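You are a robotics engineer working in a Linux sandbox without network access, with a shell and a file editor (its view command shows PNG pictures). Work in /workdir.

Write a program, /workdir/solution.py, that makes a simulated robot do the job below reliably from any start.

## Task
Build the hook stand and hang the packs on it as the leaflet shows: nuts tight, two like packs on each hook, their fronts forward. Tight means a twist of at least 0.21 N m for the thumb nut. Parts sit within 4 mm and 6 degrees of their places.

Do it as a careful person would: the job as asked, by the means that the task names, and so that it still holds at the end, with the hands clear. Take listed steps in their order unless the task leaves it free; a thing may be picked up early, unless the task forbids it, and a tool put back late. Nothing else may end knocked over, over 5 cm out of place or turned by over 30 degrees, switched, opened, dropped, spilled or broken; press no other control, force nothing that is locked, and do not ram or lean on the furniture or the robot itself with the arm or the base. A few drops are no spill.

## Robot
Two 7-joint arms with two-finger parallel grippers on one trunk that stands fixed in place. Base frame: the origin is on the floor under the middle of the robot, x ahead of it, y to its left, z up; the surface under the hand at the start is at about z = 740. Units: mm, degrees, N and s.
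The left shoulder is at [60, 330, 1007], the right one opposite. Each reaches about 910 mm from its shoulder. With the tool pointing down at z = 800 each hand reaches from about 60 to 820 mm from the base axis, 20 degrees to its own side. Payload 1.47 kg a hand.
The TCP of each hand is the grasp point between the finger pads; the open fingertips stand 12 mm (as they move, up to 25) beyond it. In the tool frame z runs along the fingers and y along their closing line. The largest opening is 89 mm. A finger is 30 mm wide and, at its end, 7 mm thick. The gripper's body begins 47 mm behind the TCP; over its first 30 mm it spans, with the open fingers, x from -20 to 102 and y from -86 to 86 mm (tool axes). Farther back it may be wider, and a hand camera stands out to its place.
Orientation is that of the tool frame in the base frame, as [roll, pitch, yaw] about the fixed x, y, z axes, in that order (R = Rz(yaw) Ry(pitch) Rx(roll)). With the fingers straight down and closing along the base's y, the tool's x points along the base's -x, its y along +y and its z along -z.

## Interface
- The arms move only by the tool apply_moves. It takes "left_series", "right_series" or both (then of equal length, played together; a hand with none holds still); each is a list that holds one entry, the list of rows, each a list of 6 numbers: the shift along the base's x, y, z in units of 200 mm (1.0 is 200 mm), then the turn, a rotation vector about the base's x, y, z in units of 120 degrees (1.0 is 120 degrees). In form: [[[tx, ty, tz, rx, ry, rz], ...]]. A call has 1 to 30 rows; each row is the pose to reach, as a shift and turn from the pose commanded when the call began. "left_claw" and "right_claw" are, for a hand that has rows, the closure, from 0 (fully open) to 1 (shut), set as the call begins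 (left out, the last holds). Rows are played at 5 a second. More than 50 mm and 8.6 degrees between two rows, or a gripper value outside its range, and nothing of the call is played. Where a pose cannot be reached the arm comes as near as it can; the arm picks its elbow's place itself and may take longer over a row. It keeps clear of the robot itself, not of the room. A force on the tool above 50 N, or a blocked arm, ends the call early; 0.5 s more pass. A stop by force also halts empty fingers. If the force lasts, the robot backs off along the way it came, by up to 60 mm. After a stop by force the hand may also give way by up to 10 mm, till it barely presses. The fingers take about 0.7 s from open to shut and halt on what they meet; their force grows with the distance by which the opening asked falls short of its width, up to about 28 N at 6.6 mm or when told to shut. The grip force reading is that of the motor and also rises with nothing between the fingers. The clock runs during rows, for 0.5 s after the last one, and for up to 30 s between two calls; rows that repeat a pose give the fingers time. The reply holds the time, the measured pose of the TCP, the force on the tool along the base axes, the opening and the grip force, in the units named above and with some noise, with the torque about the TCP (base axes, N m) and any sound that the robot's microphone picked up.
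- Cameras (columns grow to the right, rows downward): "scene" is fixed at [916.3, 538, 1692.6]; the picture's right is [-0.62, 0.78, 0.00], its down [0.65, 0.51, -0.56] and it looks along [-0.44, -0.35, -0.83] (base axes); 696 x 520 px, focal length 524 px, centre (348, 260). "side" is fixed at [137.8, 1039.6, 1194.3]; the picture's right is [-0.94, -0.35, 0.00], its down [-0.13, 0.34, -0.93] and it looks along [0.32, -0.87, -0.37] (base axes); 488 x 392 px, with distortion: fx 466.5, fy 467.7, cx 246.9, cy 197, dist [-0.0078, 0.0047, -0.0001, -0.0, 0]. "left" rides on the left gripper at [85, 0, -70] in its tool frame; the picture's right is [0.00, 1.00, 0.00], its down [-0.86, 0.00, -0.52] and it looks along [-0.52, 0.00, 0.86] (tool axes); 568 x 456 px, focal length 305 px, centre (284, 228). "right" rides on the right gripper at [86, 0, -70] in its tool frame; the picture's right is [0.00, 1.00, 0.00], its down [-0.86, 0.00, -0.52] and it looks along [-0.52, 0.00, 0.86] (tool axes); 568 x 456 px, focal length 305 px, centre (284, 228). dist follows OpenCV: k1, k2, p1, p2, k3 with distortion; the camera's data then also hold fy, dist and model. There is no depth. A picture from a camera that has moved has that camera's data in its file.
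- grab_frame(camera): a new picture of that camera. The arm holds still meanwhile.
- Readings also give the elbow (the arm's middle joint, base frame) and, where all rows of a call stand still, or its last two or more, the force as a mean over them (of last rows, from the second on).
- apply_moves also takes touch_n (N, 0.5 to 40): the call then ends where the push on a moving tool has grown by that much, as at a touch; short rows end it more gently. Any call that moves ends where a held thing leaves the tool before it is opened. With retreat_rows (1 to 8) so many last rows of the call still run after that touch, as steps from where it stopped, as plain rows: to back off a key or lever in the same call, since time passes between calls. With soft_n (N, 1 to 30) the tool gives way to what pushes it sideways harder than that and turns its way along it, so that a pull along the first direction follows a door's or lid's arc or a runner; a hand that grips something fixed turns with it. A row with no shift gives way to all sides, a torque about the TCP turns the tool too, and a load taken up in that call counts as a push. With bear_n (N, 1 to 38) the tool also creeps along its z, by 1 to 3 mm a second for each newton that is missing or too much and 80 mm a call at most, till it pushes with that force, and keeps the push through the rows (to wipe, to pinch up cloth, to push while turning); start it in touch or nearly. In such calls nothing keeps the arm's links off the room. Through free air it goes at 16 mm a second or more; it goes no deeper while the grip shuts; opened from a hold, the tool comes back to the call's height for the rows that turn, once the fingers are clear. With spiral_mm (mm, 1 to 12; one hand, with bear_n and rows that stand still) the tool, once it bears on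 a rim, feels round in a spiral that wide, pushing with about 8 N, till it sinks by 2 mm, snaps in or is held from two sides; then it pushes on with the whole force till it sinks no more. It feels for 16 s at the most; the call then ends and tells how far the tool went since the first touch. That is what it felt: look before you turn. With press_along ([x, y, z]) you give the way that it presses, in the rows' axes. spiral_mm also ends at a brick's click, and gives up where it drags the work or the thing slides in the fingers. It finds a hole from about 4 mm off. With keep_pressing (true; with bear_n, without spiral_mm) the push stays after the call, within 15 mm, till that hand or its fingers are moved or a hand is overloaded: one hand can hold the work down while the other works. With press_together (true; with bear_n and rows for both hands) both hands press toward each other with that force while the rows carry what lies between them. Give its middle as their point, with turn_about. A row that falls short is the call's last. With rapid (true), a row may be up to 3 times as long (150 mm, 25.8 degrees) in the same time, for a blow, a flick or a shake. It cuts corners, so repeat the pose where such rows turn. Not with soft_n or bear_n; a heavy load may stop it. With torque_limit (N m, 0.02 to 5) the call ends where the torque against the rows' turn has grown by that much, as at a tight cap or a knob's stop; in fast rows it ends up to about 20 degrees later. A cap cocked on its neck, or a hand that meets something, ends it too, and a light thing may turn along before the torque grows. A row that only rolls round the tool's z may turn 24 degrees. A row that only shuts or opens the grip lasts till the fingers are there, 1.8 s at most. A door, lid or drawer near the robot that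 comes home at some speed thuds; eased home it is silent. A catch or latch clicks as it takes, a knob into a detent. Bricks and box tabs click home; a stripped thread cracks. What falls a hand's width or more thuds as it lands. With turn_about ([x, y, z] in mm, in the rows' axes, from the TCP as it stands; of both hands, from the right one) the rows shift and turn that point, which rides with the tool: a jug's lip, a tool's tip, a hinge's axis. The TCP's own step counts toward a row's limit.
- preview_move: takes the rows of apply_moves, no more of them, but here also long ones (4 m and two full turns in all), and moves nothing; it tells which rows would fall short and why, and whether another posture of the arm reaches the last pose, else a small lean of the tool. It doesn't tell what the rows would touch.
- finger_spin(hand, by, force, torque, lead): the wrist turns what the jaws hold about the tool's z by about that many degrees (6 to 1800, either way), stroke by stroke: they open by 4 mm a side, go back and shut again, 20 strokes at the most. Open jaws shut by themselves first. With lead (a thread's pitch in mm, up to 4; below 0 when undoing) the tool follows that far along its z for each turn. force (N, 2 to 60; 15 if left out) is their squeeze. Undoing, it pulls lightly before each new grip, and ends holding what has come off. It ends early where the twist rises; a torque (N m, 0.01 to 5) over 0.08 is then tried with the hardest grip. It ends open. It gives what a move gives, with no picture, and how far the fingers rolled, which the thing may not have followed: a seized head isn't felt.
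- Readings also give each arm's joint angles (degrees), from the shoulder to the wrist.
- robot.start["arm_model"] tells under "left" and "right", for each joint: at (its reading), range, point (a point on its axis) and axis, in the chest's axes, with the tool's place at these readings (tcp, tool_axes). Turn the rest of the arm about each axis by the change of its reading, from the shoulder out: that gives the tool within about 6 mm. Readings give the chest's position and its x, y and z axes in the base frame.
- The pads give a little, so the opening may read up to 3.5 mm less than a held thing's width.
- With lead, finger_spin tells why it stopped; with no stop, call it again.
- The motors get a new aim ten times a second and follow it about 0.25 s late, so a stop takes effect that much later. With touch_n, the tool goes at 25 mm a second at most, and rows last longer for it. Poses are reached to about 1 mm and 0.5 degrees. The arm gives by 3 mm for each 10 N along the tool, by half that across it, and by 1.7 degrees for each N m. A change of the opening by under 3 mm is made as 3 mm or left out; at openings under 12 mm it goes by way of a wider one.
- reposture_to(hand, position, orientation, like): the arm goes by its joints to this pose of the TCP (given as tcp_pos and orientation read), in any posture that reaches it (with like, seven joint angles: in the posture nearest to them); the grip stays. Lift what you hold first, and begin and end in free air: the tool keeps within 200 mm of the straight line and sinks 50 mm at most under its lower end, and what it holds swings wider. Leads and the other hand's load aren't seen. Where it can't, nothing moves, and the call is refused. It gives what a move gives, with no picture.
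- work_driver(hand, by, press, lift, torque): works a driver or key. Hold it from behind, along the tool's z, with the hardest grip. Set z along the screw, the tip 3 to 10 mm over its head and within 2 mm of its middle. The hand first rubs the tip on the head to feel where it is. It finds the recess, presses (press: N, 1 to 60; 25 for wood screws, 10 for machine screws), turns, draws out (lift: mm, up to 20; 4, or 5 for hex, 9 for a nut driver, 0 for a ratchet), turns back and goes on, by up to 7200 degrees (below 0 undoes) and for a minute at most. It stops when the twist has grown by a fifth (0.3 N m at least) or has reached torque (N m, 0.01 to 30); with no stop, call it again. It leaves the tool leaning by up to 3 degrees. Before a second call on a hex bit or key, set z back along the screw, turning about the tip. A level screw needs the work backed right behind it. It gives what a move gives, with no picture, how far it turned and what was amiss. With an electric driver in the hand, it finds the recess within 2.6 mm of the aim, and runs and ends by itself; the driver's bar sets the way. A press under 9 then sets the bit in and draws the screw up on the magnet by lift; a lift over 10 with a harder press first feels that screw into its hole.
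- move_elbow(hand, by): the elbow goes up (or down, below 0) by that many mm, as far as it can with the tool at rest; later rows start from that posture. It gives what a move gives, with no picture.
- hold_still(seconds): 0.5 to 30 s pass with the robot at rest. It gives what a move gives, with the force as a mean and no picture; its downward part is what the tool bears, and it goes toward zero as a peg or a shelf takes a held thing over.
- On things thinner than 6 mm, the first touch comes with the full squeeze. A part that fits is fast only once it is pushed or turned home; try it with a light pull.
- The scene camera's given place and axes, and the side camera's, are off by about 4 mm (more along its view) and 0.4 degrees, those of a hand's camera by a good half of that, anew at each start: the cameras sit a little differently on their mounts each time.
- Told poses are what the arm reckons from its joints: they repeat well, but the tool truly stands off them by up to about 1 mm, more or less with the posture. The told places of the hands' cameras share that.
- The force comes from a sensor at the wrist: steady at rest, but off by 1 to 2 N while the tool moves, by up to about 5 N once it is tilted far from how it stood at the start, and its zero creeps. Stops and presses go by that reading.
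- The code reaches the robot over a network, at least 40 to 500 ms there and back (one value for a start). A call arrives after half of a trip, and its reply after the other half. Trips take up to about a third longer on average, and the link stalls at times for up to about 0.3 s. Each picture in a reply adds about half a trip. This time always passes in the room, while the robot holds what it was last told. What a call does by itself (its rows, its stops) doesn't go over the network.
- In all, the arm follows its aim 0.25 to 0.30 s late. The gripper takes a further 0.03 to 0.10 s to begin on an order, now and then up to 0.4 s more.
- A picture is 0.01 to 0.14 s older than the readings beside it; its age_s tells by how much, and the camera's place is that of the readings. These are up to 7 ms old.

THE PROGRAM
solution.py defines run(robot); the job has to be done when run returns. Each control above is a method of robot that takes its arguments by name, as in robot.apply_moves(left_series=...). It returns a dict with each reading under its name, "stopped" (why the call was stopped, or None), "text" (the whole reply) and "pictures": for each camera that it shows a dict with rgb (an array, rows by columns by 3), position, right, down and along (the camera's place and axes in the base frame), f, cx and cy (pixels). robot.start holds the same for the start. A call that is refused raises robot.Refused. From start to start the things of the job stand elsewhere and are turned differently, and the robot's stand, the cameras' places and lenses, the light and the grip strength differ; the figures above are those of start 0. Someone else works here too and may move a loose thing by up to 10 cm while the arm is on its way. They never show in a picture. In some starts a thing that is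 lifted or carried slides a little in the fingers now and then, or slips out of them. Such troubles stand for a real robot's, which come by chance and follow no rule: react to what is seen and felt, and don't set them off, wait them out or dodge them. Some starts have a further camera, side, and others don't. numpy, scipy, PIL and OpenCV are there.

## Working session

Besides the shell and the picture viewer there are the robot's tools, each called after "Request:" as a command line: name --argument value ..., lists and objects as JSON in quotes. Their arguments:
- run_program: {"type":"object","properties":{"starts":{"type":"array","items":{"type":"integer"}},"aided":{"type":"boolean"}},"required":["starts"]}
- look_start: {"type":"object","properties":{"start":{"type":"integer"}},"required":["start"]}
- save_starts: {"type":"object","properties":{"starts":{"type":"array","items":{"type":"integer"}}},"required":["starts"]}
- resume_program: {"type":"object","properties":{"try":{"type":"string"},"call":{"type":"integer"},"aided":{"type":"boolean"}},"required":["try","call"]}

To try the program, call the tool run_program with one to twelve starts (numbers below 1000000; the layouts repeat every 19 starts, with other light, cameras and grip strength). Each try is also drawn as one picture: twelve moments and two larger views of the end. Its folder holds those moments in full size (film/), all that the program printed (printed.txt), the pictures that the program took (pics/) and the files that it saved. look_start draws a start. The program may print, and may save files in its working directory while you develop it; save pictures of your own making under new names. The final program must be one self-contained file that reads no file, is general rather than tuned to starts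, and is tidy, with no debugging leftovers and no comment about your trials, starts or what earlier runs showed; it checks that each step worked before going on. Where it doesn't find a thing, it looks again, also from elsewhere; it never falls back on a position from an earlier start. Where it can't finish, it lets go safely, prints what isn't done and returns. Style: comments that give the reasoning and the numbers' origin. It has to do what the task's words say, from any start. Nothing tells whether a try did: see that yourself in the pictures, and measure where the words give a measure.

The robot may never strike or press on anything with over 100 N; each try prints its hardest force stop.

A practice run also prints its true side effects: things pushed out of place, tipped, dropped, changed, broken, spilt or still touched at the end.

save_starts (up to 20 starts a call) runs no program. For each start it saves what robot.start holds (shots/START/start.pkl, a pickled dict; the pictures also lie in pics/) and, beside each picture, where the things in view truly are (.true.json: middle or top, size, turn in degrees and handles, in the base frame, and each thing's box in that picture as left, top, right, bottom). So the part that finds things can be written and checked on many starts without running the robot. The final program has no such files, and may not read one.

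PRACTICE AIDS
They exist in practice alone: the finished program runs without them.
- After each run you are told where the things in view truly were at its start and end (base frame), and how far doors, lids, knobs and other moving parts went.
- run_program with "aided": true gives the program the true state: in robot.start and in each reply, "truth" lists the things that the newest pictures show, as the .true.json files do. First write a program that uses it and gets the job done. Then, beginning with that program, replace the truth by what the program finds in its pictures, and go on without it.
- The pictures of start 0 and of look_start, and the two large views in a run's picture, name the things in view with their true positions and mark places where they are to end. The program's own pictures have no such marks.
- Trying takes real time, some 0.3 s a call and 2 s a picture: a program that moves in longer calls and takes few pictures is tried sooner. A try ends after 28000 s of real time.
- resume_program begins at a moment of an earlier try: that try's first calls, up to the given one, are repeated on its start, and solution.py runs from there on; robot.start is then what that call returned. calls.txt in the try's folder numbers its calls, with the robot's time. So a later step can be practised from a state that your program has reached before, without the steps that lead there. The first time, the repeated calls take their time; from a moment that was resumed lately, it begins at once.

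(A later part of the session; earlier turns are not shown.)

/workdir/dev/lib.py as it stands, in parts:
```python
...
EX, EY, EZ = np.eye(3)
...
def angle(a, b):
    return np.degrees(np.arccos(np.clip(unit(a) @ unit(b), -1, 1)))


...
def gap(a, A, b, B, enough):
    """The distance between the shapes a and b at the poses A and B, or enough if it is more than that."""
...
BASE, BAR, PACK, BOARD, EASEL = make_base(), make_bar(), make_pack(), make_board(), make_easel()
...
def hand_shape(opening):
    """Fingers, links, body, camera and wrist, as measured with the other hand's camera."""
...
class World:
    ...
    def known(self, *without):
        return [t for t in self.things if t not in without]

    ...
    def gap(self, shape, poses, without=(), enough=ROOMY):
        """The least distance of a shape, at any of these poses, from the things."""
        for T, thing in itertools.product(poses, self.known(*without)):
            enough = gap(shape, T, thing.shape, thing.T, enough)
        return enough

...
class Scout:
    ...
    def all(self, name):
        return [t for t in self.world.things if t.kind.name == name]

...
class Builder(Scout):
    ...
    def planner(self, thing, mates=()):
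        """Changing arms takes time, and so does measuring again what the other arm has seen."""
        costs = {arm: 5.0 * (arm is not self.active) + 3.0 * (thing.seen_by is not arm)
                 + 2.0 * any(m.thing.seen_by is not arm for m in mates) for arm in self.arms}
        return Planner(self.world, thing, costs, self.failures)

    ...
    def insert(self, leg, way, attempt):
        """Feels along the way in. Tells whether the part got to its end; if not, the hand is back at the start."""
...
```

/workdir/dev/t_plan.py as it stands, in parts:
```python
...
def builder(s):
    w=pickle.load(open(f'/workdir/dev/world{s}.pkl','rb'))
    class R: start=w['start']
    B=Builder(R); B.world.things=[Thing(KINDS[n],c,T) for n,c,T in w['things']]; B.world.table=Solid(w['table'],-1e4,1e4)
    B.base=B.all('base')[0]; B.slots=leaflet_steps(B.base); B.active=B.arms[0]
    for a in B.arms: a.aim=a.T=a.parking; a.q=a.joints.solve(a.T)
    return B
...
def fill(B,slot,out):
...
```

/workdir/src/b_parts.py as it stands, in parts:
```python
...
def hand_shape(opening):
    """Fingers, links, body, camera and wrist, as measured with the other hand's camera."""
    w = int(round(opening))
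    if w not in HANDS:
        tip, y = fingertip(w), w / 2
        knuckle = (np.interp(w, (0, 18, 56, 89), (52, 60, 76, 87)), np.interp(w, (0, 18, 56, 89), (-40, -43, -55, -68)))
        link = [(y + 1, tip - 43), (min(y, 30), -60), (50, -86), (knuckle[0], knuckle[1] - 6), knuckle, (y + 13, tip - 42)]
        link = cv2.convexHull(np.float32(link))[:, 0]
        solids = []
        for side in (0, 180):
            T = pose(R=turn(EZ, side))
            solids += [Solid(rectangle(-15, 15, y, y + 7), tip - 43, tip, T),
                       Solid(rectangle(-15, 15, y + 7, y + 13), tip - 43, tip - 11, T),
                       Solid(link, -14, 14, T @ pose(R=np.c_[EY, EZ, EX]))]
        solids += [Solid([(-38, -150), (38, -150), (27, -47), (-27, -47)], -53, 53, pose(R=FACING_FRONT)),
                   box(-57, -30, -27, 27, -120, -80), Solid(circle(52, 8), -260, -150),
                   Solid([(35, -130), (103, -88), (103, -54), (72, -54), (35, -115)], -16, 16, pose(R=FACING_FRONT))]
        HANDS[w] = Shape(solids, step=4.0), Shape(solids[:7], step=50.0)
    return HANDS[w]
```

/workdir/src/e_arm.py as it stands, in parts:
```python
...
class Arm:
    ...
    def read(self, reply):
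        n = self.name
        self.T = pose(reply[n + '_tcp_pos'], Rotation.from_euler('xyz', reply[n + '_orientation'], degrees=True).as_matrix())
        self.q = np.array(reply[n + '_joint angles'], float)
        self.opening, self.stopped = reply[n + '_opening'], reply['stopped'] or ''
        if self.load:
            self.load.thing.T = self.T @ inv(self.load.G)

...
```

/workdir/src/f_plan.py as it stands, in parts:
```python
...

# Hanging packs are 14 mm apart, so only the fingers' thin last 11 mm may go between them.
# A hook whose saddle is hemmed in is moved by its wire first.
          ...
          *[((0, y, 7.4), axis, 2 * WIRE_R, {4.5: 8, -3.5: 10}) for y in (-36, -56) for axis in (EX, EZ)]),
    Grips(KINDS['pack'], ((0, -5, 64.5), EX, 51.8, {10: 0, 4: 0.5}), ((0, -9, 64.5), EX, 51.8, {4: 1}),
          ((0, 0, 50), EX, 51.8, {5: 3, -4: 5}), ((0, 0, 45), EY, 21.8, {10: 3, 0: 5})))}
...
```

```bash
cd /workdir && cat src/e_arm.py src/g_scout.py
```

```text
# ---------------------------------------------------------------- the arms

class Trouble(Exception):
    """A step did not go as planned."""


def split(R):
    """A tool orientation as a lean from straight down (a rotation vector) and a spin about the vertical."""
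    lean = unit(np.cross(-EZ, R[:, 2])) * angle(-EZ, R[:, 2])
    return lean, heading((from_rotvec(-lean) @ R @ DOWN)[:, 0])


def tool_axes(spin, lean=(0, 0, 0)):
    return from_rotvec(lean) @ turn(EZ, spin) @ DOWN


def backed(T, distance):
    """The tool drawn back along its fingers."""
    return shifted(T, -distance * T[:3, 2])


class Kinematics:
    """The arm's joints, from the model that the robot gives."""

    WRIST = 247.0                # from the TCP back to the wrist's height, by that model

    def __init__(self, model, chest, side):
        self.side = side
        self.at = np.array(model['at'], float)
        self.low, self.high = np.array(model['range'], float).T
        self.points = carry(chest, model['point'])
        self.axes = unit(model['axis']) @ chest[:3, :3].T
        self.cross = np.array([np.cross(np.eye(3), a) for a in self.axes])
        self.tool = chest @ pose(model['tcp'], Rotation.from_matrix(np.transpose(model['tool_axes'])).as_matrix())
        self.shoulder = self.points[0]
        # The first joint reads 0 when the arm points straight ahead; it may count either way round.
        self.sense = np.sign(self.axes[0][2])

    def forward(self, q):
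        """The tool's pose, and each joint's place and axis."""
        a = np.radians(q - self.at)[:, None, None]
        turns = np.eye(3) + np.sin(a) * self.cross + (1 - np.cos(a)) * (self.cross @ self.cross)
        R, p, points, axes = np.eye(3), np.zeros(3), [], []
        for Q, point, axis in zip(turns, self.points, self.axes):
            points.append(R @ point + p)
            axes.append(R @ axis)
            R = R @ Q
            p = points[-1] - R @ point
        return pose(p, R) @ self.tool, np.array(points), np.array(axes)

    def converge(self, T, q):
        """Joint angles near q that reach T with the elbow as upright as may be, or None."""
        q = np.array(q, float)
        for _ in range(30):
            now, points, axes = self.forward(q)
            error = np.r_[(T[:3, 3] - now[:3, 3]) / 300, np.radians(rotvec(T[:3, :3] @ now[:3, :3].T))]
            if norm(error) < 3e-3:
                return q
            J = np.c_[np.cross(axes, now[:3, 3] - points) / 300, axes].T
            J[:, 2] *= 0.2
            step = J.T @ np.linalg.solve(J @ J.T + (1e-4 + 0.02 * norm(error)) * np.eye(6), error)
            step[2] *= 0.2
            q += np.degrees(step) * min(1.0, 0.5 / np.abs(step).max())
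            q[3] = max(q[3], 30.0)
        return None

    def solve(self, T, margin=10.0, near=None):
        """An elbow-up posture for the pose, off the joints' ends, the trunk and the other arm's side; or None."""
        wrist = backed(T, self.WRIST)[:3, 3]
        if not 190 + margin < norm(wrist - self.shoulder) < 745 - 2 * margin:
            return None
        if norm(wrist[:2]) < 210 + 2 * margin or self.side * T[1, 3] < 2 * margin - 300:
            return None
        a = heading(wrist - self.shoulder)
        # The last joint is at its end when the camera's side of the hand faces the shoulder.
        first = self.sense * a, 10, 0, 110, 0, 60, self.sense * wrap(a - split(T[:3, :3])[1] - 180)
        q = self.converge(T, first if near is None else near)
        if q is not None and near is None:
            q[[4, 6]] = wrap(q[[4, 6]])
        if q is None or q[3] < 30 + margin or np.any(q < self.low + margin) or np.any(q > self.high - margin):
            return None
        return q

    def polar(self, T, q=None):
        """A pose as radius, bearing, height, roll and lean about the shoulder. Even steps in these suit the joints."""
        lean, spin = split(T[:3, :3])
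        d = T[:3, 3] - self.shoulder
        a, last = heading(d), 0 if q is None else self.sense * q[6]
        return np.r_[norm(d[:2]), a, T[2, 3], last + wrap(a - spin - 180 - last), (turn(EZ, -a) @ lean)[:2]]

    def unpolar(self, u):
        R = turn(EZ, u[1])
        return pose(self.shoulder * (1, 1, 0) + R @ (u[0], 0, u[2]), R @ tool_axes(-180 - u[3], (u[4], u[5], 0)))

    @staticmethod
    def rows_between(u, v):
        """How many rows the way takes, a little under the 50 mm and 8.6 degrees that one may have."""
        d = v - u
        mm = norm([d[0], np.radians(d[1]) * max(u[0], v[0]), d[2]])
        return max(mm / 46, np.hypot(d[1] - d[3], norm(d[4:]) + abs(np.radians(d[1])) * max(norm(u[4:]), norm(v[4:]))) / 7.6)

    def arc(self, u, v, split_rows=1):
        n = split_rows * int(np.ceil(self.rows_between(u, v)))
        return [self.unpolar(u + (v - u) * i / n) for i in range(1, n + 1)]


class Load:
    """What a hand holds: G is the tool's pose in the thing's frame."""

    def __init__(self, thing, G, width):
        self.thing, self.G, self.width = thing, G, width


class Dropped(Trouble):
    def __init__(self, thing):
        super().__init__(f'the {thing} slipped out of the fingers')
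        self.thing = thing


class Arm:
    def __init__(self, robot, name):
        self.robot, self.name = robot, name
        self.side = 1 if name == 'left' else -1
        start = robot.start
        chest = pose(start['chest position'], np.transpose(start['chest axes']))
        self.joints = Kinematics(start['arm_model'][name], chest, self.side)
        self.camera, self.load = Camera(), None
        # Beside its shoulder and above everything, the hand is out of the other one's way.
        self.parking = pose((300, 560 * self.side, 1080), tool_axes(100 * self.side))
        self.read(start)
        self.aim, self.arrivals = self.T.copy(), 0

    def read(self, reply):
        n = self.name
        self.T = pose(reply[n + '_tcp_pos'], Rotation.from_euler('xyz', reply[n + '_orientation'], degrees=True).as_matrix())
        self.q = np.array(reply[n + '_joint angles'], float)
        self.opening, self.stopped = reply[n + '_opening'], reply['stopped'] or ''
        if self.load:
            self.load.thing.T = self.T @ inv(self.load.G)

    def call(self, tool, **arguments):
        """Any tool that moves this arm by itself."""
        self.read(getattr(self.robot, tool)(hand=self.name, **arguments))
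        self.aim, self.arrivals = self.T.copy(), 0

    def play(self, poses, opening=None, **options):
        """One call of apply_moves through these poses. Tells whether the last one was reached."""
        rows = [np.r_[(T[:3, 3] - self.aim[:3, 3]) / 200, rotvec(T[:3, :3] @ self.aim[:3, :3].T) / 120].tolist() for T in poses]
        if opening is not None:
            options[self.name + '_claw'] = float(np.clip(1 - opening / OPEN, 0, 1))
        self.read(self.robot.apply_moves(**{self.name + '_series': [rows]}, **options))
        distance, twist = apart(self.T, poses[-1])
        arrived = not self.stopped and distance < 5 and twist < 3
        # Rows count from the commanded pose, which is not told. After a stop it is near the measured one,
        # and from then on the mean of the readings in free air gives it.
        if not arrived or 'bear_n' in options:
            self.aim, self.arrivals = self.T.copy(), 0
        elif 'touch_n' in options or opening is not None:
            self.aim = poses[-1]
        else:
            self.arrivals += 1
            self.aim = between(poses[-1], self.T, max(1 / self.arrivals, 0.25))
        # The pads give by 3.5 mm at the most, so a narrower grip is empty.
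        if self.load and ('left the tool' in self.stopped or self.opening < max(self.load.width - 5.5, 0.6)):
            thing, self.load = self.load.thing, None
            raise Dropped(thing)
        return arrived

    def follow(self, poses, opening=None, **options):
        """Plays any number of rows, and one more for the arm to catch up."""
        poses = poses + poses[-1:]
        while poses:
            # Rows are turns from the call's first pose, so a call must stay short of half a turn.
            n = next((i for i, T in enumerate(poses[:30]) if apart(T, self.aim)[1] > 160), 30)
            if not self.play(poses[:n], opening, **options):
                return False
            poses, opening = poses[n:], None
        return True

    def move(self, *targets, pace=20.0, **options):
        """Goes straight to each target in turn, pace mm a row."""
        return self.follow(line([self.aim, *targets], pace), **options)

    def grip(self, opening):
        self.play([self.aim] * 2, opening)

    def reposture(self, T):
        q = self.joints.solve(T, 0)
        try:
            self.call('reposture_to', position=T[:3, 3].tolist(), **({} if q is None else {'like': q.tolist()}),
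                      orientation=Rotation.from_matrix(T[:3, :3]).as_euler('xyz', degrees=True).tolist())
        except self.robot.Refused:
            return False
        return apart(self.T, T)[0] < 5

    def look(self):
        picture = self.robot.grab_frame(camera=self.name)['pictures'][self.name]
        return View(self.camera, picture, self.T[:3, 3], self.opening)


# ---------------------------------------------------------------- getting about, and keeping track of the things

STOCK = {('board', 'wood'): 1, ('base', 'green'): 1, ('bar', 'green'): 1, ('easel', 'green'): 1,
         **{('pack', colour): 2 for colour in COLOURS}, ('hook', 'dark'): 4, ('nut', 'dark'): 2, ('post', 'grey'): 2}
# x, y and spin of the left hand, high over its half of the table; the right one mirrors them.
# The camera looks along the spin, so each place is seen from several sides.
SURVEY = ((330, 170, 0), (560, 170, 10), (650, 350, 80), (400, 370, 90), (670, 370, 180),
          (450, 420, 180), (400, 470, 270), (680, 370, 270), (620, 100, 270), (400, 100, 270))
SURVEY_Z = 1050                  # the easel's top is at 1015
CLOSE, WIDE = (190, 240, 300), (300, 360)
FOUND = 0.22                     # a true match has a quality over 0.3, a false one under 0.2
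SEEN = 0.35                      # the share of a shape's edges is over 0.5 where it is, and under 0.3 where not
SEATED = (3, 3, 2, 2, 2, 4)      # how a part may sit off its slot
SETTLED = (1, 1, 1, 0.1, 0.1, 0.4)


def close_shape(thing):
    return NEAR_HOOK if thing.shape is HOOK else thing.shape


class Scout:
    """Moves one arm at a time, while the other is parked, and keeps the world true to the pictures."""

    def __init__(self, robot):
        self.arms = [Arm(robot, 'left'), Arm(robot, 'right')]
        self.world, self.active, self.lost, self.base = World(), None, [], None

    def wake(self):
        """Brings both arms from any posture into the one that the routes are planned for."""
        for arm in self.arms:
            arm.move(shifted(arm.aim, (min(0, 500 - arm.aim[0, 3]), 0, max(0, 1080 - arm.aim[2, 3]))), pace=45)
        waiting = [arm for arm in self.arms if not arm.reposture(arm.parking)]
        if not all(arm.reposture(arm.parking) for arm in waiting):
            raise Trouble('an arm cannot leave its first posture')

    def park(self):
        if self.active:
            self.go(self.active, self.active.parking, OPEN)
            self.active = None

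    def go(self, arm, goal, opening=None):
        if arm is not self.active:
            self.park()
            self.active = arm
        if opening is not None and abs(opening - arm.opening) < 1.5:
            opening = None
        at_once = opening is not None and self.world.hand_room(opening, [arm.aim]) > 6
        for attempt in range(3):
            rows = self.world.route(arm, goal, max(opening, arm.opening) if at_once else arm.opening)
            if rows and arm.follow(rows, opening if at_once else None):
                break
            if rows and arm.stopped:
                raise Trouble(f'the {arm.name} arm met something on its way')
            if attempt == 2 or arm.joints.solve(goal, 4) is None:
                raise Trouble(f'the {arm.name} arm finds no way')
            if attempt == 1 or not rows:
                self.unwind(arm)
        if opening is not None and not at_once:
            arm.grip(opening)

    def unwind(self, arm):
        """Rises into free air and takes the usual posture again."""
        u = arm.joints.polar(arm.aim, arm.q)
        arm.move(backed(arm.aim, 40), shifted(backed(arm.aim, 40), 40 * EZ), pace=5, touch_n=10)
        for z in (1000, 1140):
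            u[[0, 2]] = np.clip(u[0] - 60, 350, 600), max(z, arm.aim[2, 3])
            arm.move(pose(arm.joints.unpolar(u)[:3, 3], arm.aim[:3, :3]), pace=30)
        arm.reposture(arm.joints.unpolar(np.r_[420, u[1:3], np.clip(u[3], -120, 120), 0, 0]))

    def look_at(self, arm, thing, distances=CLOSE, count=2, then=None):
        views = []
        for i in range(count):
            T = self.world.lookout(arm, thing, distances, views, then if i == count - 1 else None)
            if T is None:
                raise Trouble(f'the {arm.name} arm cannot look at the {thing}')
            self.go(arm, T, None if arm.load else OPEN)
            views.append(arm.look())
        return views

    # ---- finding

    def survey(self, offset=0):
        """Pictures of the whole table. A later survey takes them from other places."""
        views = []
        for arm in sorted(self.arms, key=lambda a: a is not self.active):
            for x, y, spin in SURVEY:
                T = pose((x - offset, arm.side * (y + offset), SURVEY_Z), tool_axes(arm.side * (spin - offset / 2)))
                if arm.joints.solve(T, 6) is not None:
                    self.go(arm, T, OPEN)
                    views.append(arm.look())
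            if arm.camera.table is None:
                arm.camera.table = table_colour([v for v in views if v.camera is arm.camera])
        if self.world.table is None:
            self.world.table = table_outline(views)
        return views

    def all(self, name):
        return [t for t in self.world.things if t.kind.name == name]

    def missing(self, name, colour):
        return STOCK[name, colour] - sum(t.colour == colour for t in self.all(name))

    def take_stock(self, views, anyhow=0):
        """Seeks whatever is missing in these pictures."""
        table, things = self.world.table, self.world.things

        def where(p):
            return table.distance(p) < 0 and all(t.shape.distance(carry(inv(t.T), p)) > 0 for t in things if t.shape in (EASEL, PACK))

        for name, colour in STOCK:
            if self.missing(name, colour) == 0:
                continue
            # Hooks and nuts have one colour, so each dark place is tried as both.
            names = ['hook', 'nut'] if colour == 'dark' else [name]
            for quality, thing in find(names, colour, views, list(things), where, anyhow):
                new = all(norm(t.middle - thing.middle) > 16 for t in things if t.kind.loose)
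                if quality > FOUND and new and table.distance(thing.middle) < -8 and self.missing(thing.kind.name, colour):
                    if name == 'base':
                        self.base = self.base or thing
                        self.shift_stand(thing.T)
                    things.append(self.base if name == 'base' else thing)
                    if name == 'board':
                        things += [Thing(KINDS['post'], 'grey', thing.T @ pose((x, 0, BOARD_TOP))) for x in (-HOLDER_X, HOLDER_X)]
        self.lost = [t for t in self.lost if self.missing(t.kind.name, t.colour)]

    def lose(self, thing):
        print(f'The {thing} is not where it was.')
        self.world.things.remove(thing)
        self.lost.append(thing)
        if thing.slot and thing.kind.loose:
            thing.slot.thing = None

    def shift_stand(self, T):
        """What is built on the base has gone along with it."""
        for part in self.world.known(self.base):
            if part.slot:
                part.T, part.seen_by = T @ inv(self.base.T) @ part.T, None
        self.base.T = T

    def search(self, thing):
        """Looks round where a lost thing was last: twice from nearby, then over the whole table."""
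        arm = self.active or self.arms[0]
        if self.world.lookout(arm, thing, WIDE, []) is None:
            arm = self.other(arm)
        for distances, count in ((WIDE, 3), (CLOSE[1:], 3)):
            views = self.look_at(arm, thing, distances, count)
            self.watch(views)
            self.take_stock(views, 300)
            if thing not in self.lost:
                return
        self.take_stock(self.survey(30), 300)
        self.lost = [t for t in self.lost if t is not thing]

    def other(self, arm):
        return self.arms[arm is self.arms[0]]

    def watch(self, views, *without):
        """Checks the loose things that the pictures show well. Tells whether they all are where they were."""
        gone = []
        for thing in self.world.known(*without):
            if thing.kind.loose and not thing.slot:
                others, P = self.world.bodies(thing), carry(thing.T, thing.shape.hull[::20])
                good = [v for v in views if norm(v.origin - thing.middle) < 330 and v.sees(P, others, 15).mean() > 0.7]
                if good and fit(thing.shape, thing.T, good, SEATED, others, COARSE[2:])[1] < 0.7 * SEEN:
                    gone.append(thing)
        for thing in gone:
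            self.lose(thing)
        return not gone

    # ---- measuring

    def tune(self, arm, earlier):
        """Calibrates an arm's camera on the base, and corrects what was found with it."""
        base, earlier = self.base, [v for v in earlier if v.camera is arm.camera]
        views, others = self.look_at(arm, base, (250, 300), 4), self.world.bodies(base)
        self.locate(base, views)
        views += [v for v in earlier if len(v.edge_points(BASE, base.T, others)) > 80]
        base.T, share = calibrate(arm.camera, views, base.T, others)
        if share < 0.55:
            arm.camera.mount = MOUNT.copy()
            raise Trouble(f'the {arm.name} camera could not be calibrated')
        base.seen_by, arm.camera.tuned = arm, True

    def refit(self, thing, views):
        views = [views[i] for i in best_views(views, thing.middle, thing.kind.radius, self.world.bodies(thing), 6)]
        if views:
            T, share = settle(thing.kind, thing.T, views, self.world.known(thing), COARSE[2:])
            thing.T = T if share > SEEN else thing.T

    def locate(self, thing, views):
        """Finds a thing that is on the table in close pictures, however it has been turned."""
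        known = self.world.known(thing)
        maps = [evidence(v, thing.colour, known) for v in views]
        for anyhow in (0, 300) if thing.kind.loose else (0,):
            T, quality = match(thing.kind, thing.colour, thing.middle[:2], views, maps, known, anyhow, [thing.T])
            if quality > 1.8 * FOUND:
                break
        if quality < FOUND:
            self.lose(thing)
            raise Trouble(f'the {thing} has to be sought')
        if thing is self.base and max(apart(T, thing.T)) > 2:
            self.shift_stand(T)
        thing.T = T

    def examine(self, arm, thing, then=None):
        """Measures a thing from close by with the arm that is to work on it."""
        large = thing.shape in (BASE, BAR)
        views = self.look_at(arm, thing, (240, 300) if large else CLOSE, then=then)
        if thing.slot and thing.kind.loose:
            self.judge(thing.slot, views)
        else:
            self.locate(thing, views)
        thing.seen_by = arm
        self.watch(views, thing)

    def remeasure(self, thing, views):
        """Corrects a part that has been measured before. Tells whether nothing speaks against its being there."""
        shape, others = close_shape(thing), self.world.bodies(thing)
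        if sum(len(v.edge_points(shape, thing.T, others)) for v in views) < 30:
            return True
        T, share = fit(shape, thing.T, views, SETTLED if thing.slot else (2, 2, 0.3, 0.3, 0.3, 2), others, COARSE[2:])
        there = share > SEEN and thing.kind.differ(T, thing.T)[0] < 3.5
        thing.T = T if there else thing.T
        return there

    def judge(self, slot, views, strict=True):
        """Measures the part in a slot, and decides whether it sits as it should."""
        thing = slot.thing
        for mate in slot.mates:
            self.remeasure(mate.thing, views)
        want, others = slot.poses()[-1], self.world.bodies(thing)
        T, share = fit(close_shape(thing), thing.T, views, SEATED, others, COARSE[2:])
        if share < 1.6 * SEEN:
            # It may be anywhere on its way in, and turned.
            seeds = [P @ pose(R=turn(EZ, a)) for P in line(slot.poses()[::-1], 5) + [want] for a in (0, -12, 12, -28, 28)]
            best = max((fit(close_shape(thing), S, views, SEATED, others) for S in seeds), key=lambda f: f[1])
            T, share = best if best[1] > share + 0.1 else (T, share)
        if share < SEEN:
            self.lose(thing)
            raise Trouble(f'the {slot.name} is not to be seen in its place')
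        if thing.shape is PACK and marks_seen(thing.kind, T, thing.colour, views, others) < -0.4:
            T = T @ pose(R=turn(EZ, 180))
        thing.T = T = min((T @ S for S in thing.kind.alike), key=lambda S: apart(S, want)[1])
        off, twist = norm(carry(T, thing.kind.middle) - carry(want, thing.kind.middle)), apart(T, want)[1]
        # The task allows 4 mm and 6 degrees; a new part must leave some of that for the measuring.
        thing.placed = (off < 3 and twist < 4.5) if strict and slot.misfits < 2 else (off < 4 and twist < 6)
        print(f'The {slot.name} sits {off:.1f} mm and {twist:.1f} degrees off its place.')
```

```bash
cd /workdir && cat src/h_build.py; cat dev/t_plan.py; cat dev/build.sh
```

```text
# ---------------------------------------------------------------- the job

TIGHT = 0.3                      # N m; the task asks for 0.21, and the wrist's reading is not exact
SQUEEZE = 8.0                    # asking for 6.6 mm less than a thing's width gives the full grip
PATIENCE = 12                    # setbacks at one slot before giving up


class Builder(Scout):
    def __init__(self, robot):
        super().__init__(robot)
        self.slots, self.failures, self.tight = [], [], set()

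    # ---- choosing

    def planner(self, thing, mates=()):
        """Changing arms takes time, and so does measuring again what the other arm has seen."""
        costs = {arm: 5.0 * (arm is not self.active) + 3.0 * (thing.seen_by is not arm)
                 + 2.0 * any(m.thing.seen_by is not arm for m in mates) for arm in self.arms}
        return Planner(self.world, thing, costs, self.failures)

    def choose(self, slot):
        """The next leg toward filling a slot."""
        things = [slot.thing] if slot.thing else [t for t in self.all(slot.kind.name) if t.colour == slot.colour and not t.slot]
        # What lies on the base goes first, while it can still be reached.
        first = [t for t in things if gap(t.shape, t.T, BASE, self.base.T, 5) < 5]
        for group in (first, [t for t in things if t not in first]):
            planners = [self.planner(t, slot.mates) for t in sorted(group, key=lambda t: t.seen_by is None)]
            legs = [leg for leg in (p.leg(p.thing.T, slot) for p in planners) if leg]
            leg = min(legs, key=lambda leg: leg.cost) if legs else next(filter(None, (p.first_leg(slot) for p in planners)), None)
            if leg:
                return leg
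        # Something loose may be in the way, of the slot or of the part.
        for thing in things:
            places = [slot.poses()[-1][:3, 3], thing.middle]
            near = [(t.shape.distance(carry(inv(t.T), places)).min(), t) for t in self.world.known(thing) if t.kind.loose and not t.slot]
            for blocker in [t for distance, t in sorted(near, key=lambda n: n[0]) if distance < 130]:
                self.world.things.remove(blocker)
                helps = self.planner(thing).first_leg(slot)
                self.world.things.append(blocker)
                leg = helps and self.planner(blocker).aside(places)
                if leg:
                    return leg
        for thing in things:
            thing.seen_by = None
        raise Trouble(f'no grip brings a part to the place of the {slot.name}')

    # ---- handling

    def pick(self, leg):
        arm, thing, width = leg.arm, leg.thing, leg.grip.width
        self.go(arm, backed(thing.T @ leg.before @ leg.grip.G, leg.hover), leg.wide)
        # Things may have been moved while the arm was on its way.
        view = arm.look()
        if not (self.remeasure(thing, [view]) and self.watch([view], thing)):
            thing.seen_by = None
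            raise Trouble(f'the {thing} or a neighbour has moved')
        thing.T, thing.seen_by = thing.T @ leg.before, None
        tool = thing.T @ leg.grip.G
        arm.move(backed(tool, 40), tool, pace=5, touch_n=5)
        if apart(arm.T, tool)[0] < 2.5:
            arm.grip(width - SQUEEZE)
        if not -4.5 < arm.opening - width < 2.5:
            arm.grip(leg.wide)
            arm.move(backed(arm.aim, leg.hover), pace=10)
            raise Trouble(f'the fingers did not get hold of the {thing}')
        arm.load = Load(thing, inv(thing.T) @ arm.T, width)
        if thing.slot:
            thing.slot.misfits += 1
            thing.slot.thing = thing.slot = None

    def check_grip(self, arm, view):
        """Measures how the load lies in the fingers. It may have slid between the pads, or swung round them."""
        load, axes = arm.load, view.tool[:3, :3]
        shape, T, pads = close_shape(load.thing), view.tool @ inv(load.G), carry(view.tool, (0, 0, 15))
        best = fit(shape, T, [view], IN_FINGERS, axes=axes)
        seeds = [shifted(turned(T, turn(axes[:, 1], a), pads), axes @ (x, 0, z))
                 for x, z, a in itertools.product((0, -3.5, 3.5), (0, -3, 3, 7), (0, -6, 6, -14, 14))]
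        other = max((fit(shape, S, [view], IN_FINGERS, reaches=COARSE[2:], axes=axes) for S in seeds), key=lambda f: f[1])
        T, share = other if other[1] > best[1] + 0.06 else best
        if share < SEEN:
            raise Trouble(f'the {load.thing} is not seen in the fingers as it was taken')
        load.G, load.thing.T = inv(T) @ view.tool, T

    def insert(self, leg, way, attempt):
        """Feels along the way in. Tells whether the part got to its end; if not, the hand is back at the start."""
        arm, threading = leg.arm, leg.goal.mates and leg.thing.shape is PACK
        # A pack must not push the light stand about. Other parts are aimed 3 mm deep, which presses them home with 5 N.
        ahead = way if threading else way[:-1] + [shifted(way[-1], -3 * EZ)]
        arm.move(*ahead, pace=3.0, touch_n=2.5 + attempt if threading else 7)
        if apart(arm.T, way[-1])[0] < leg.goal.slack:
            return True
        passed = sum(apart(T, way[-1])[0] > apart(arm.T, way[-1])[0] for T in way)
        arm.move(*way[max(passed, 1) - 1::-1], pace=4)
        return False

    def place(self, leg):
        arm, goal, thing = leg.arm, leg.goal, leg.thing

        def way():
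            return [P @ leg.after @ arm.load.G for P in goal.poses()]

        for attempt in range(6):
            if apart(arm.aim, way()[0])[0] > 8 or apart(arm.aim, way()[0])[1] > 4:
                self.go(arm, way()[0])
            view = arm.look()
            self.check_grip(arm, view)
            if self.world.hand_room(leg.grip.width, line(way(), 15), [thing]) < 0.3 or arm.joints.solve(way()[-1], 2) is None:
                raise Trouble(f'the {thing} has slid too far in the fingers')
            if not all([self.remeasure(m.thing, [view]) for m in goal.mates]):
                self.check_stand(arm, goal)
            elif apart(arm.aim, way()[0])[0] < 8:
                # If the aim was not good enough, the next tries go a little round it.
                side = 0.6 * attempt * turn(EZ, 137 * attempt) @ EX if attempt > 1 else 0 * EX
                if self.insert(leg, [shifted(T, side) for T in way()], attempt):
                    return
        raise Trouble(f'the {thing} does not go in')

    def check_stand(self, arm, slot):
        """The stand may have shifted."""
        for thing in dict.fromkeys([self.base] + [m.thing for m in slot.mates]):
            self.examine(arm, thing)

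    def let_go(self, leg):
        arm, thing = leg.arm, leg.thing
        # The bent arm would spring forward as the fingers open, so the push is eased first.
        if apart(arm.aim, arm.T)[0] > 1.5:
            arm.move(between(arm.T, arm.aim, 0.25))
        arm.load, thing.T = None, leg.goal.poses()[-1]
        if leg.goal.mates:
            thing.slot, thing.placed, leg.goal.thing = leg.goal, False, thing
        if thing.shape is NUT and leg.goal.mates:
            self.tighten(arm, leg.goal)
        else:
            arm.grip(leg.release)
        arm.move(backed(arm.aim, 15), pace=5)
        arm.move(backed(arm.aim, HOVER - 15), pace=20)

    def tighten(self, arm, slot):
        """Runs the nut down its M6 stud (1 mm a turn); one call gets about two and a half of the six turns done."""
        self.tight.discard(slot)
        for _ in range(7):
            arm.call('finger_spin', by=1800, lead=1.0, torque=TIGHT)
            if 'torque asked for' in arm.stopped:
                self.tight.add(slot)
                return
            if arm.T[2, 3] < slot.poses()[-1][2, 3] + 18:
                break

    def transfer(self, leg):
        arm, thing, start = leg.arm, leg.thing, leg.thing.T
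        nudge = thing.slot is leg.goal and thing.shape is PACK and apart(start, leg.goal.poses()[-1])[1] < 60
        self.failures += [(arm, P @ S @ leg.grip.G) for P, S in ((start, leg.before), (leg.goal.poses()[-1], leg.after))]
        self.pick(leg)
        if nudge:
            # A pack that is on its hook already is only lifted off the wire and moved along it.
            way = [shifted(arm.aim, (HOLE_R - WIRE_R) * EZ)] + [P @ arm.load.G for P in leg.goal.poses()[-2:]]
            arm.move(*way, pace=2.5, touch_n=6)
        else:
            arm.move(*[shifted(arm.aim, d) for d in leg.away], pace=8)
            self.place(leg)
        del self.failures[-2:]
        self.let_go(leg)
        self.examine(arm, thing)

    def lay_down(self, arm):
        """Puts the load on a free spot; where there is none, it is lowered till it touches."""
        thing = arm.load.thing
        leg = self.planner(thing).lay_down(arm)
        if leg:
            self.go(arm, leg.goal.poses()[0] @ leg.after @ arm.load.G)
        arm.move(shifted(arm.aim, (TABLE - 20 - lowest(thing.shape, thing.T)) * EZ), pace=3, touch_n=4)
        arm.load, thing.seen_by = None, None
        arm.grip(arm.opening + 14)
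        arm.move(backed(arm.aim, HOVER), pace=10)

    # ---- the whole

    def prepare(self):
        self.wake()
        views = self.survey()
        self.take_stock(views)
        if any(self.missing(*item) for item in STOCK):
            views += self.survey(30)
            self.take_stock(views, 300)
        if not (self.base and self.all('easel')):
            raise Trouble('the base or the leaflet is not to be found')
        for arm in (self.active, self.other(self.active)):
            self.persist(lambda: arm.camera.tuned or self.tune(arm, views))
        for thing in self.world.known(self.base):
            self.refit(thing, views)
        self.slots = leaflet_steps(self.base)

    def advance(self, slot):
        """One step toward filling a slot: a measurement, or a move of one thing."""
        if not slot.thing and not any(t.colour == slot.colour and not t.slot for t in self.all(slot.kind.name)):
            self.take_stock(self.survey(15 * slot.troubles), 300)
            raise Trouble(f'there was no part for the {slot.name}')
        if slot.thing and slot.thing.seen_by is None:
            return self.examine(self.active or self.arms[0], slot.thing)
        leg = self.choose(slot)
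        for thing in [m.thing for m in leg.goal.mates] + [leg.thing]:
            if thing.seen_by is not leg.arm:
                then = backed(thing.T @ leg.before @ leg.grip.G, leg.hover) if thing is leg.thing else None
                return self.examine(leg.arm, thing, then)
        self.transfer(leg)

    def tidy_up(self):
        """After a setback: empties the hand, and finds what is lost."""
        for arm in self.arms:
            if arm.load:
                self.lay_down(arm)
        while self.lost:
            self.search(self.lost[0])

    def attempt(self, step):
        """Runs a step. Tells whether it went without trouble."""
        try:
            self.tidy_up()
            step()
            return True
        except Dropped as trouble:
            print(f'Setback: {trouble}.')
            self.lose(trouble.thing)
        except Trouble as trouble:
            print(f'Setback: {trouble}.')
        return False

    def persist(self, step):
        if not any(self.attempt(step) for _ in range(4)):
            raise Trouble('a step fails again and again')

    def review(self):
        """Looks at the whole stand once more; a later part may have disturbed an earlier one."""
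        arm = self.active
        views = self.look_at(arm, self.all('bar')[0], (260, 320), 4)
        for slot in self.slots:
            if slot.thing:
                T, share = fit(close_shape(slot.thing), slot.thing.T, views, SEATED, self.world.bodies(slot.thing), COARSE[2:])
                off, twist = slot.kind.differ(T, slot.thing.T)
                print(f'review {slot.name} {share:.2f} {off:.1f} {twist:.1f}')
                if share < SEEN or off > 2.5 or (twist > 3 and slot.kind.shape is PACK):
                    self.judge(slot, self.look_at(arm, slot.thing), strict=False)

    def open_slots(self):
        return [s for s in self.slots if not (s.thing and s.thing.placed)]

    def build(self):
        for _ in range(3):
            while self.open_slots():
                slot = self.open_slots()[0]
                slot.steps += 1
                slot.troubles += not self.attempt(lambda: self.advance(slot))
                if slot.troubles > PATIENCE or slot.steps > 6 * PATIENCE:
                    raise Trouble(f'the {slot.name} cannot be put in place')
            if self.attempt(self.review) and not self.open_slots():
                return


def run(robot):
    builder = Builder(robot)
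    try:
        builder.prepare()
        builder.build()
    except Trouble as trouble:
        print(f'Stopped: {trouble}.')
    builder.lost = []
    for _ in range(3):
        if builder.attempt(builder.park):
            break
    undone = [s.name for s in builder.open_slots()] if builder.slots else ['everything']
    print('Not done: ' + ', '.join(undone) + '.' if undone else 'The stand is built and all packs hang on it.')
import os; os.environ['OMP_NUM_THREADS']=os.environ['OPENBLAS_NUM_THREADS']='1'
import sys,pickle,time; sys.path.insert(0,'/workdir/dev')
from lib import *
def builder(s):
    w=pickle.load(open(f'/workdir/dev/world{s}.pkl','rb'))
    class R: start=w['start']
    B=Builder(R); B.world.things=[Thing(KINDS[n],c,T) for n,c,T in w['things']]; B.world.table=Solid(w['table'],-1e4,1e4)
    B.base=B.all('base')[0]; B.slots=leaflet_steps(B.base); B.active=B.arms[0]
    for a in B.arms: a.aim=a.T=a.parking; a.q=a.joints.solve(a.T)
    return B
def tilts(leg):
    a,b=leg.thing.T@leg.before@leg.grip.G,leg.goal.poses()[-1]@leg.after@leg.grip.G
    return f"{angle(a[:3,2],-EZ):.0f}/{angle(b[:3,2],-EZ):.0f}"
def fill(B,slot,out):
    for k in range(5):
        t0=time.time()
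        try: leg=B.choose(slot)
        except Trouble: out.append(f'FAIL:{slot.name}({time.time()-t0:.0f}s)'); return False
        dt=time.time()-t0; tl=tilts(leg)
        out.append(f"{leg.arm.name[0].upper()}{leg.thing.kind.name[0] if leg.thing.shape is not POST else 'o'}{'' if leg.goal is slot else '>spot'}{leg.cost:.0f}"+('' if tl=='0/0' else f'[{tl}]')+(f'({dt:.0f}s)' if dt>1.5 else ''))
        B.active=leg.arm; leg.thing.T=leg.goal.poses()[-1]; leg.thing.seen_by=leg.arm
        for m in leg.goal.mates: m.thing.seen_by=leg.arm
        if leg.goal is slot: slot.thing=leg.thing; leg.thing.slot=slot; leg.thing.placed=True; return True
    out.append('LOOP:'+slot.name); return False
if __name__=='__main__':
    for s in map(int,sys.argv[1:]):
        B=builder(s); out=[]
        for slot in B.slots:
            if not fill(B,slot,out): break
        print(s,' '.join(out),flush=True)
#!/bin/bash
# build.sh [extra files]: library + extras -> solution.py
cd /workdir; cat src/[a-z]_*.py > dev/lib.py; cat dev/lib.py "$@" > solution.py
```

```bash
cd /workdir && bash dev/build.sh && cat > dev/t_room.py <<'EOF'
import sys; sys.path.insert(0,'/workdir/dev')
from t_plan import *
s=int(sys.argv[1]); B=builder(s); out=[]
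for slot in B.slots:
    if slot.name==sys.argv[2]: break
    if not fill(B,slot,out): break
print(out)
thing=[t for t in B.all('pack') if t.colour==slot.colour and not t.slot][0]
P=B.planner(thing,slot.mates)
poses=slot.poses()
for i,g in enumerate(P.grips.all):
    tool=poses[-1]@g.G
    tilt=angle(tool[:3,2],-EZ)
    if tilt<16 and g.width>50 and g.G[0,1]>0:
        rs=[]
        for w in (g.width,g.width+6.5):
            d={}
            for t in B.world.known(thing):
                r=gap(hand_shape(w)[0],tool,t.shape,t.T,6)
                if r<6: d[(t.slot.name if t.slot else str(t))]=round(r,1)
            rs.append(d)
        print(np.round(g.G[:3,3],1),np.round(g.G[:3,2],2),rs, round(gap(hand_shape(g.width+4)[0],g.G,PACK,np.eye(4),2),1))
EOF
python3 dev/t_room.py 0 "back yellow pack"
```

```text
['Lo5', 'Lo3', 'Lb5', 'Ln5', 'Ln6', 'Lh5', 'Lh5', 'Lh8[8/8]', 'Lh>spot13[8/8](2s)', 'Rh>spot35[37/52]', 'Rh5', 'Rp8']
[ 0.  -5.  76.8] [ 0.  0. -1.] [{'crossbar': np.float64(5.1), 'back pink pack': np.float64(1.1), 'hook 1': np.float64(2.6), 'hook 3': np.float64(2.6)}, {'crossbar': np.float64(5.1), 'back pink pack': np.float64(-1.9), 'hook 1': np.float64(2.6), 'hook 3': np.float64(2.6)}] 2
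[ 0.  -5.  82.8] [ 0.  0. -1.] [{'crossbar': np.float64(5.1), 'back pink pack': np.float64(1.5), 'hook 1': np.float64(3.5), 'hook 3': np.float64(3.5)}, {'crossbar': np.float64(5.1), 'back pink pack': np.float64(2.6), 'hook 1': np.float64(2.6), 'hook 3': np.float64(2.6)}] 2
[ 0.  -6.6 76.7] [ 0.    0.13 -0.99] [{'back pink pack': np.float64(1.1)}, {'back pink pack': np.float64(-1.9)}] 2
[ 0.  -7.4 82.7] [ 0.    0.13 -0.99] [{'back pink pack': np.float64(1.1)}, {'back pink pack': np.float64(1.9)}] 2
[ 0.  -8.2 76.4] [ 0.    0.26 -0.97] [{'back pink pack': np.float64(1.1)}, {'back pink pack': np.float64(-1.9)}] 2
[ 0.  -9.7 82.2] [ 0.    0.26 -0.97] [{'back pink pack': np.float64(1.1)}, {'back pink pack': np.float64(1.3)}] 2
[ 0.  -1.8 76.4] [ 0.   -0.26 -0.97] [{'crossbar': np.float64(-4.2), 'back pink pack': np.float64(1.1), 'hook 2': np.float64(1.1), 'hook 1': np.float64(-3.5), 'hook 3': np.float64(-3.5)}, {'crossbar': np.float64(-4.2), 'back pink pack': np.float64(-1.9), 'hook 2': np.float64(1.1), 'hook 1': np.float64(-4.2), 'hook 3': np.float64(-4.2)}] 2
[ 0.  -0.3 82.2] [ 0.   -0.26 -0.97] [{'crossbar': np.float64(-3.6), 'back pink pack': np.float64(1.1), 'hook 1': np.float64(0.2), 'hook 3': np.float64(0.2)}, {'crossbar': np.float64(-3.8), 'back pink pack': np.float64(-1.1), 'hook 1': np.float64(-0.7), 'hook 3': np.float64(-0.7)}] 2
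[ 0.  -3.4 76.7] [ 0.   -0.13 -0.99] [{'crossbar': np.float64(0.5), 'back pink pack': np.float64(1.1), 'hook 2': np.float64(5.4), 'hook 1': np.float64(-2.1), 'hook 3': np.float64(-2.1)}, {'crossbar': np.float64(0.5), 'back pink pack': np.float64(-1.9), 'hook 2': np.float64(5.4), 'hook 1': np.float64(-2.9), 'hook 3': np.float64(-2.9)}] 2
[ 0.  -2.6 82.7] [ 0.   -0.13 -0.99] [{'crossbar': np.float64(0.1), 'back pink pack': np.float64(1.1), 'hook 1': np.float64(1.7), 'hook 3': np.float64(1.7)}, {'crossbar': np.float64(0.1), 'back pink pack': np.float64(0.6), 'hook 1': np.float64(0.8), 'hook 3': np.float64(0.8)}] 2
[ 0.  -9.  82.8] [ 0.  0. -1.] [{'back pink pack': np.float64(1.5)}, {'back pink pack': np.float64(2.6)}] 2
[  0.  -11.4  82.7] [ 0.    0.13 -0.99] [{'back pink pack': np.float64(1.3)}, {'back pink pack': np.float64(2.4)}] 2
[  0.  -13.7  82.2] [ 0.    0.26 -0.97] [{'back pink pack': np.float64(1.2)}, {'back pink pack': np.float64(2.3)}] 2
[ 0.  -4.3 82.2] [ 0.   -0.26 -0.97] [{'crossbar': np.float64(-0.5), 'back pink pack': np.float64(1.1), 'hook 1': np.float64(0.1), 'hook 3': np.float64(0.1)}, {'crossbar': np.float64(-0.8), 'back pink pack': np.float64(-1.5), 'hook 1': np.float64(-0.7), 'hook 3': np.float64(-0.7)}] 2
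[ 0.  -6.6 82.7] [ 0.   -0.13 -0.99] [{'crossbar': np.float64(4.0), 'back pink pack': np.float64(1.1), 'hook 1': np.float64(1.7), 'hook 3': np.float64(1.7)}, {'crossbar': np.float64(4.0), 'back pink pack': np.float64(0.5), 'hook 1': np.float64(0.8), 'hook 3': np.float64(0.8)}] 2
[ 0.   0.  67.3] [ 0.  0. -1.] [{'crossbar': np.float64(0.1), 'back pink pack': np.float64(-2.6), 'hook 2': np.float64(0.1), 'hook 1': np.float64(-2.4), 'hook 3': np.float64(-2.4)}, {'crossbar': np.float64(0.1), 'back pink pack': np.float64(-3.7), 'hook 2': np.float64(0.1), 'hook 1': np.float64(-2.4), 'hook 3': np.float64(-2.4)}] 2
[ 0.   0.  76.3] [ 0.  0. -1.] [{'crossbar': np.float64(0.1), 'back pink pack': np.float64(1.1), 'hook 1': np.float64(-1.2), 'hook 3': np.float64(-1.2)}, {'crossbar': np.float64(0.1), 'back pink pack': np.float64(-1.9), 'hook 1': np.float64(-2.0), 'hook 3': np.float64(-2.0)}] 2
[ 0.  -2.3 67.2] [ 0.    0.13 -0.99] [{'crossbar': np.float64(3.7), 'back pink pack': np.float64(-2.4), 'hook 2': np.float64(2.2), 'hook 1': np.float64(3.1), 'hook 3': np.float64(3.1)}, {'crossbar': np.float64(3.8), 'back pink pack': np.float64(-3.5), 'hook 2': np.float64(2.2), 'hook 1': np.float64(3.1), 'hook 3': np.float64(3.1)}] 2
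[ 0.  -3.4 76.1] [ 0.    0.13 -0.99] [{'crossbar': np.float64(3.8), 'back pink pack': np.float64(1.1), 'hook 1': np.float64(5.1), 'hook 3': np.float64(5.1)}, {'crossbar': np.float64(3.7), 'back pink pack': np.float64(-1.9), 'hook 1': np.float64(5.1), 'hook 3': np.float64(5.1)}] 2
[ 0.  -4.5 66.7] [ 0.    0.26 -0.97] [{'back pink pack': np.float64(-1.6), 'hook 2': np.float64(4.9), 'hook 1': np.float64(4.9), 'hook 3': np.float64(4.9)}, {'back pink pack': np.float64(-2.4), 'hook 2': np.float64(4.9), 'hook 1': np.float64(4.9), 'hook 3': np.float64(4.9)}] 2
[ 0.  -6.8 75.4] [ 0.    0.26 -0.97] [{'back pink pack': np.float64(1.1)}, {'back pink pack': np.float64(-1.9)}] 2
[ 0.   4.5 66.7] [ 0.   -0.26 -0.97] [{'crossbar': np.float64(-11.5), 'back pink pack': np.float64(-1.6), 'hook 2': np.float64(-6.6), 'hook 1': np.float64(-9.7), 'hook 3': np.float64(-9.7)}, {'crossbar': np.float64(-11.3), 'back pink pack': np.float64(-2.4), 'hook 2': np.float64(-6.6), 'hook 1': np.float64(-10.3), 'hook 3': np.float64(-10.3)}] 2
[ 0.   6.8 75.4] [ 0.   -0.26 -0.97] [{'crossbar': np.float64(-7.9), 'back pink pack': np.float64(1.1), 'hook 2': np.float64(2.4), 'hook 1': np.float64(-4.6), 'hook 3': np.float64(-4.6)}, {'crossbar': np.float64(-7.6), 'back pink pack': np.float64(-1.9), 'hook 2': np.float64(2.4), 'hook 1': np.float64(-4.7), 'hook 3': np.float64(-4.7)}] 2
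[ 0.   2.3 67.2] [ 0.   -0.13 -0.99] [{'crossbar': np.float64(-6.3), 'back pink pack': np.float64(-2.4), 'hook 2': np.float64(-3.3), 'hook 1': np.float64(-8.4), 'hook 3': np.float64(-8.4)}, {'crossbar': np.float64(-6.3), 'back pink pack': np.float64(-3.5), 'hook 2': np.float64(-3.3), 'hook 1': np.float64(-9.0), 'hook 3': np.float64(-9.0)}] 2
[ 0.   3.4 76.1] [ 0.   -0.13 -0.99] [{'crossbar': np.float64(-5.9), 'back pink pack': np.float64(1.1), 'hook 2': np.float64(5.0), 'hook 1': np.float64(-2.6), 'hook 3': np.float64(-2.6)}, {'crossbar': np.float64(-6.0), 'back pink pack': np.float64(-1.9), 'hook 2': np.float64(5.0), 'hook 1': np.float64(-3.3), 'hook 3': np.float64(-3.3)}] 2
```

```bash
cd /workdir && python3 - <<'EOF'
import re
p='src/b_parts.py'; s=open(p).read()
s=s.replace("tip - 43, tip - 11, T)","tip - 43, tip - 13, T)")
open(p,'w').write(s)
p='src/f_plan.py'; s=open(p).read()
s=s.replace("((0, -5, 64.5), EX, 51.8, {10: 0, 4: 0.5}), ((0, -9, 64.5), EX, 51.8, {4: 1})","((0, -5, 64.5), EX, 51.8, {10: 0, 5: 0.5}), ((0, -9, 64.5), EX, 51.8, {5: 1})")
s=s.replace("thin last 11 mm","thin last 13 mm")
open(p,'w').write(s)
EOF
bash dev/build.sh; (python3 dev/t_plan.py 0 1 2 3 4 6 8 > /tmp/p1.txt &  python3 dev/t_plan.py 9 12 13 14 16 17 18 > /tmp/p2.txt; wait); cat /tmp/p1.txt /tmp/p2.txt
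```

```text
0 Lo5 Lo3 Lb5 Ln5 Ln6 Lh5 Lh5 Lh8[8/8] Lh>spot13[8/8](2s) Rh>spot35[37/52] Rh5 Rp8 Rp9 Rp9 Rp8 Rp4 Rp7 Rp8 Rp8
1 Lo5 Lo9[15/15] Lb5 Ln6 Rn16 Lh11(3s) Lh6(3s) Lh10(3s) Lh>spot14(7s) Lh7[15/15] Rp14[7/8] Rp9 Rp9 Rp10(2s) Rp4 Rp8 Rp7 Rp9
2 Lo5 Lo10[22/22] Lb5 Ln6 Ln>spot6(2s) Rn12 Rh7 Rh9 Lh13 Lh12[15/15] Rp11 Rp9 Rp9 Rp9 Rp4 Rp9 Rp7 Rp7
3 Lo5 Lo3 Lb5 Ln6 Ln11 Lh5 Lh5 Lh6 Lh6 Rp14 Rp9 Rp10 Rp10 Rp4 Rp7 Lp14 Rp12
4 Lo5 Lo14[30/30] Lb9[7/8] Ln6 Ln>spot9[8/8] Rn12 Lh11(2s) Lh10[7/8](4s) Lh>spot6(7s) Lh8[15/15](2s) Rh>spot30[15/15](2s) Rh4 Rp9[8/8] Rp9(2s) Rp9 Rp8(3s) Rp4 Rp9 Rp7 Rp>spot5[7/8](5s) Rp4
6 Lo5 Lo6[8/8] Lb5 Ln6 Rn16 Rh8[2/0] Rh6 Lh14[8/8] Lh7[8/8] Lp8 Rp12 Rp9(3s) Rp10 Rp6 Rp7 Rp>spot7[7/8](6s) Rp4 Rp7
8 Lo5 Lo3 Lb5 Ln6 Ln4 Lh5(3s) Lh6[9/0](3s) Lh>spot15[7/8](4s) Lh3(2s) Lh>spot13(6s) Lh2 Rp14 Rp9(2s) Rp9 Rp9 Rp8[15/15] Rp7 Rp7 Rp9
9 Lo7 Lo3 Lb5 Ln>spot22[30/30](4s) Rn13 Ln>spot33[53/38] Ln2 Lh6 Lh6 Lh6 Lh9 Rp13 Rp9 Rp9 Rp>spot9[7/8](5s) Rp7(2s) Rp4 Rp8 Rp7 Rp>spot5[7/8](3s) Rp4
12 Lo22[45/45](3s) Lo3 Lb11[15/15] Ln>spot4 Rn12 Ln9 Rh13[2/0](6s) Rh8[7/8](2s) Rh12[14/15](2s) Lh15 FAIL:back pink pack(12s)
13 Lo5 Lo14[30/30] Lb9[8/8] Ln6 Ln>spot29[53/38] Rn12 Lh10 Lh8 Lh14[15/15] Lh>spot27[38/53] Rh12 Rp8 Lp>spot40[60/60](7s) Lp4(2s) Lp8 Rp13(4s) Rp4 Rp>spot9(5s) Rp6 Rp9 Rp12[15/15](2s)
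14 Lo5 Lo3 Lb5 Ln6 Ln5 Lh6 Lh6 Lh9 Rh>spot32[45/45] Rh9[15/15] Rp8 Rp9(4s) Rp9 Rp8 Rp4 Rp>spot7[15/15](6s) Rp4 Rp8 Rp7
16 Lo5 Lo9[15/15] Lb5 Ln6 Rn12 Lh10 Lh5[1/0] Lh6 Lh>spot13(3s) Lh6[8/8] Rp14[7/8] Rp9 Rp9 Rp10 Rp5 Rp7 Rp7 Rp8
17 Lo5 Lo4 Lb5 Ln6 Ln>spot5[2/0] Rn12 Rh8 Lh13 Lh7[7/7] Lh>spot13(4s) Lh2 Lp10 Lp7(2s) Lp7[1/0] Rp15 Rp5 Rp10 Rp9 Rp10[8/7]
18 Lo11[22/22] Lo3 Lb6[2/0] Rn14 Ln9 Lh9[15/15](2s) Lh5 Lh5 Lh7 Rp13 Rp9 Rp9 Rp9(3s) Rp4 Rp7 Rp8 Rp>spot3(6s) Rp4
```

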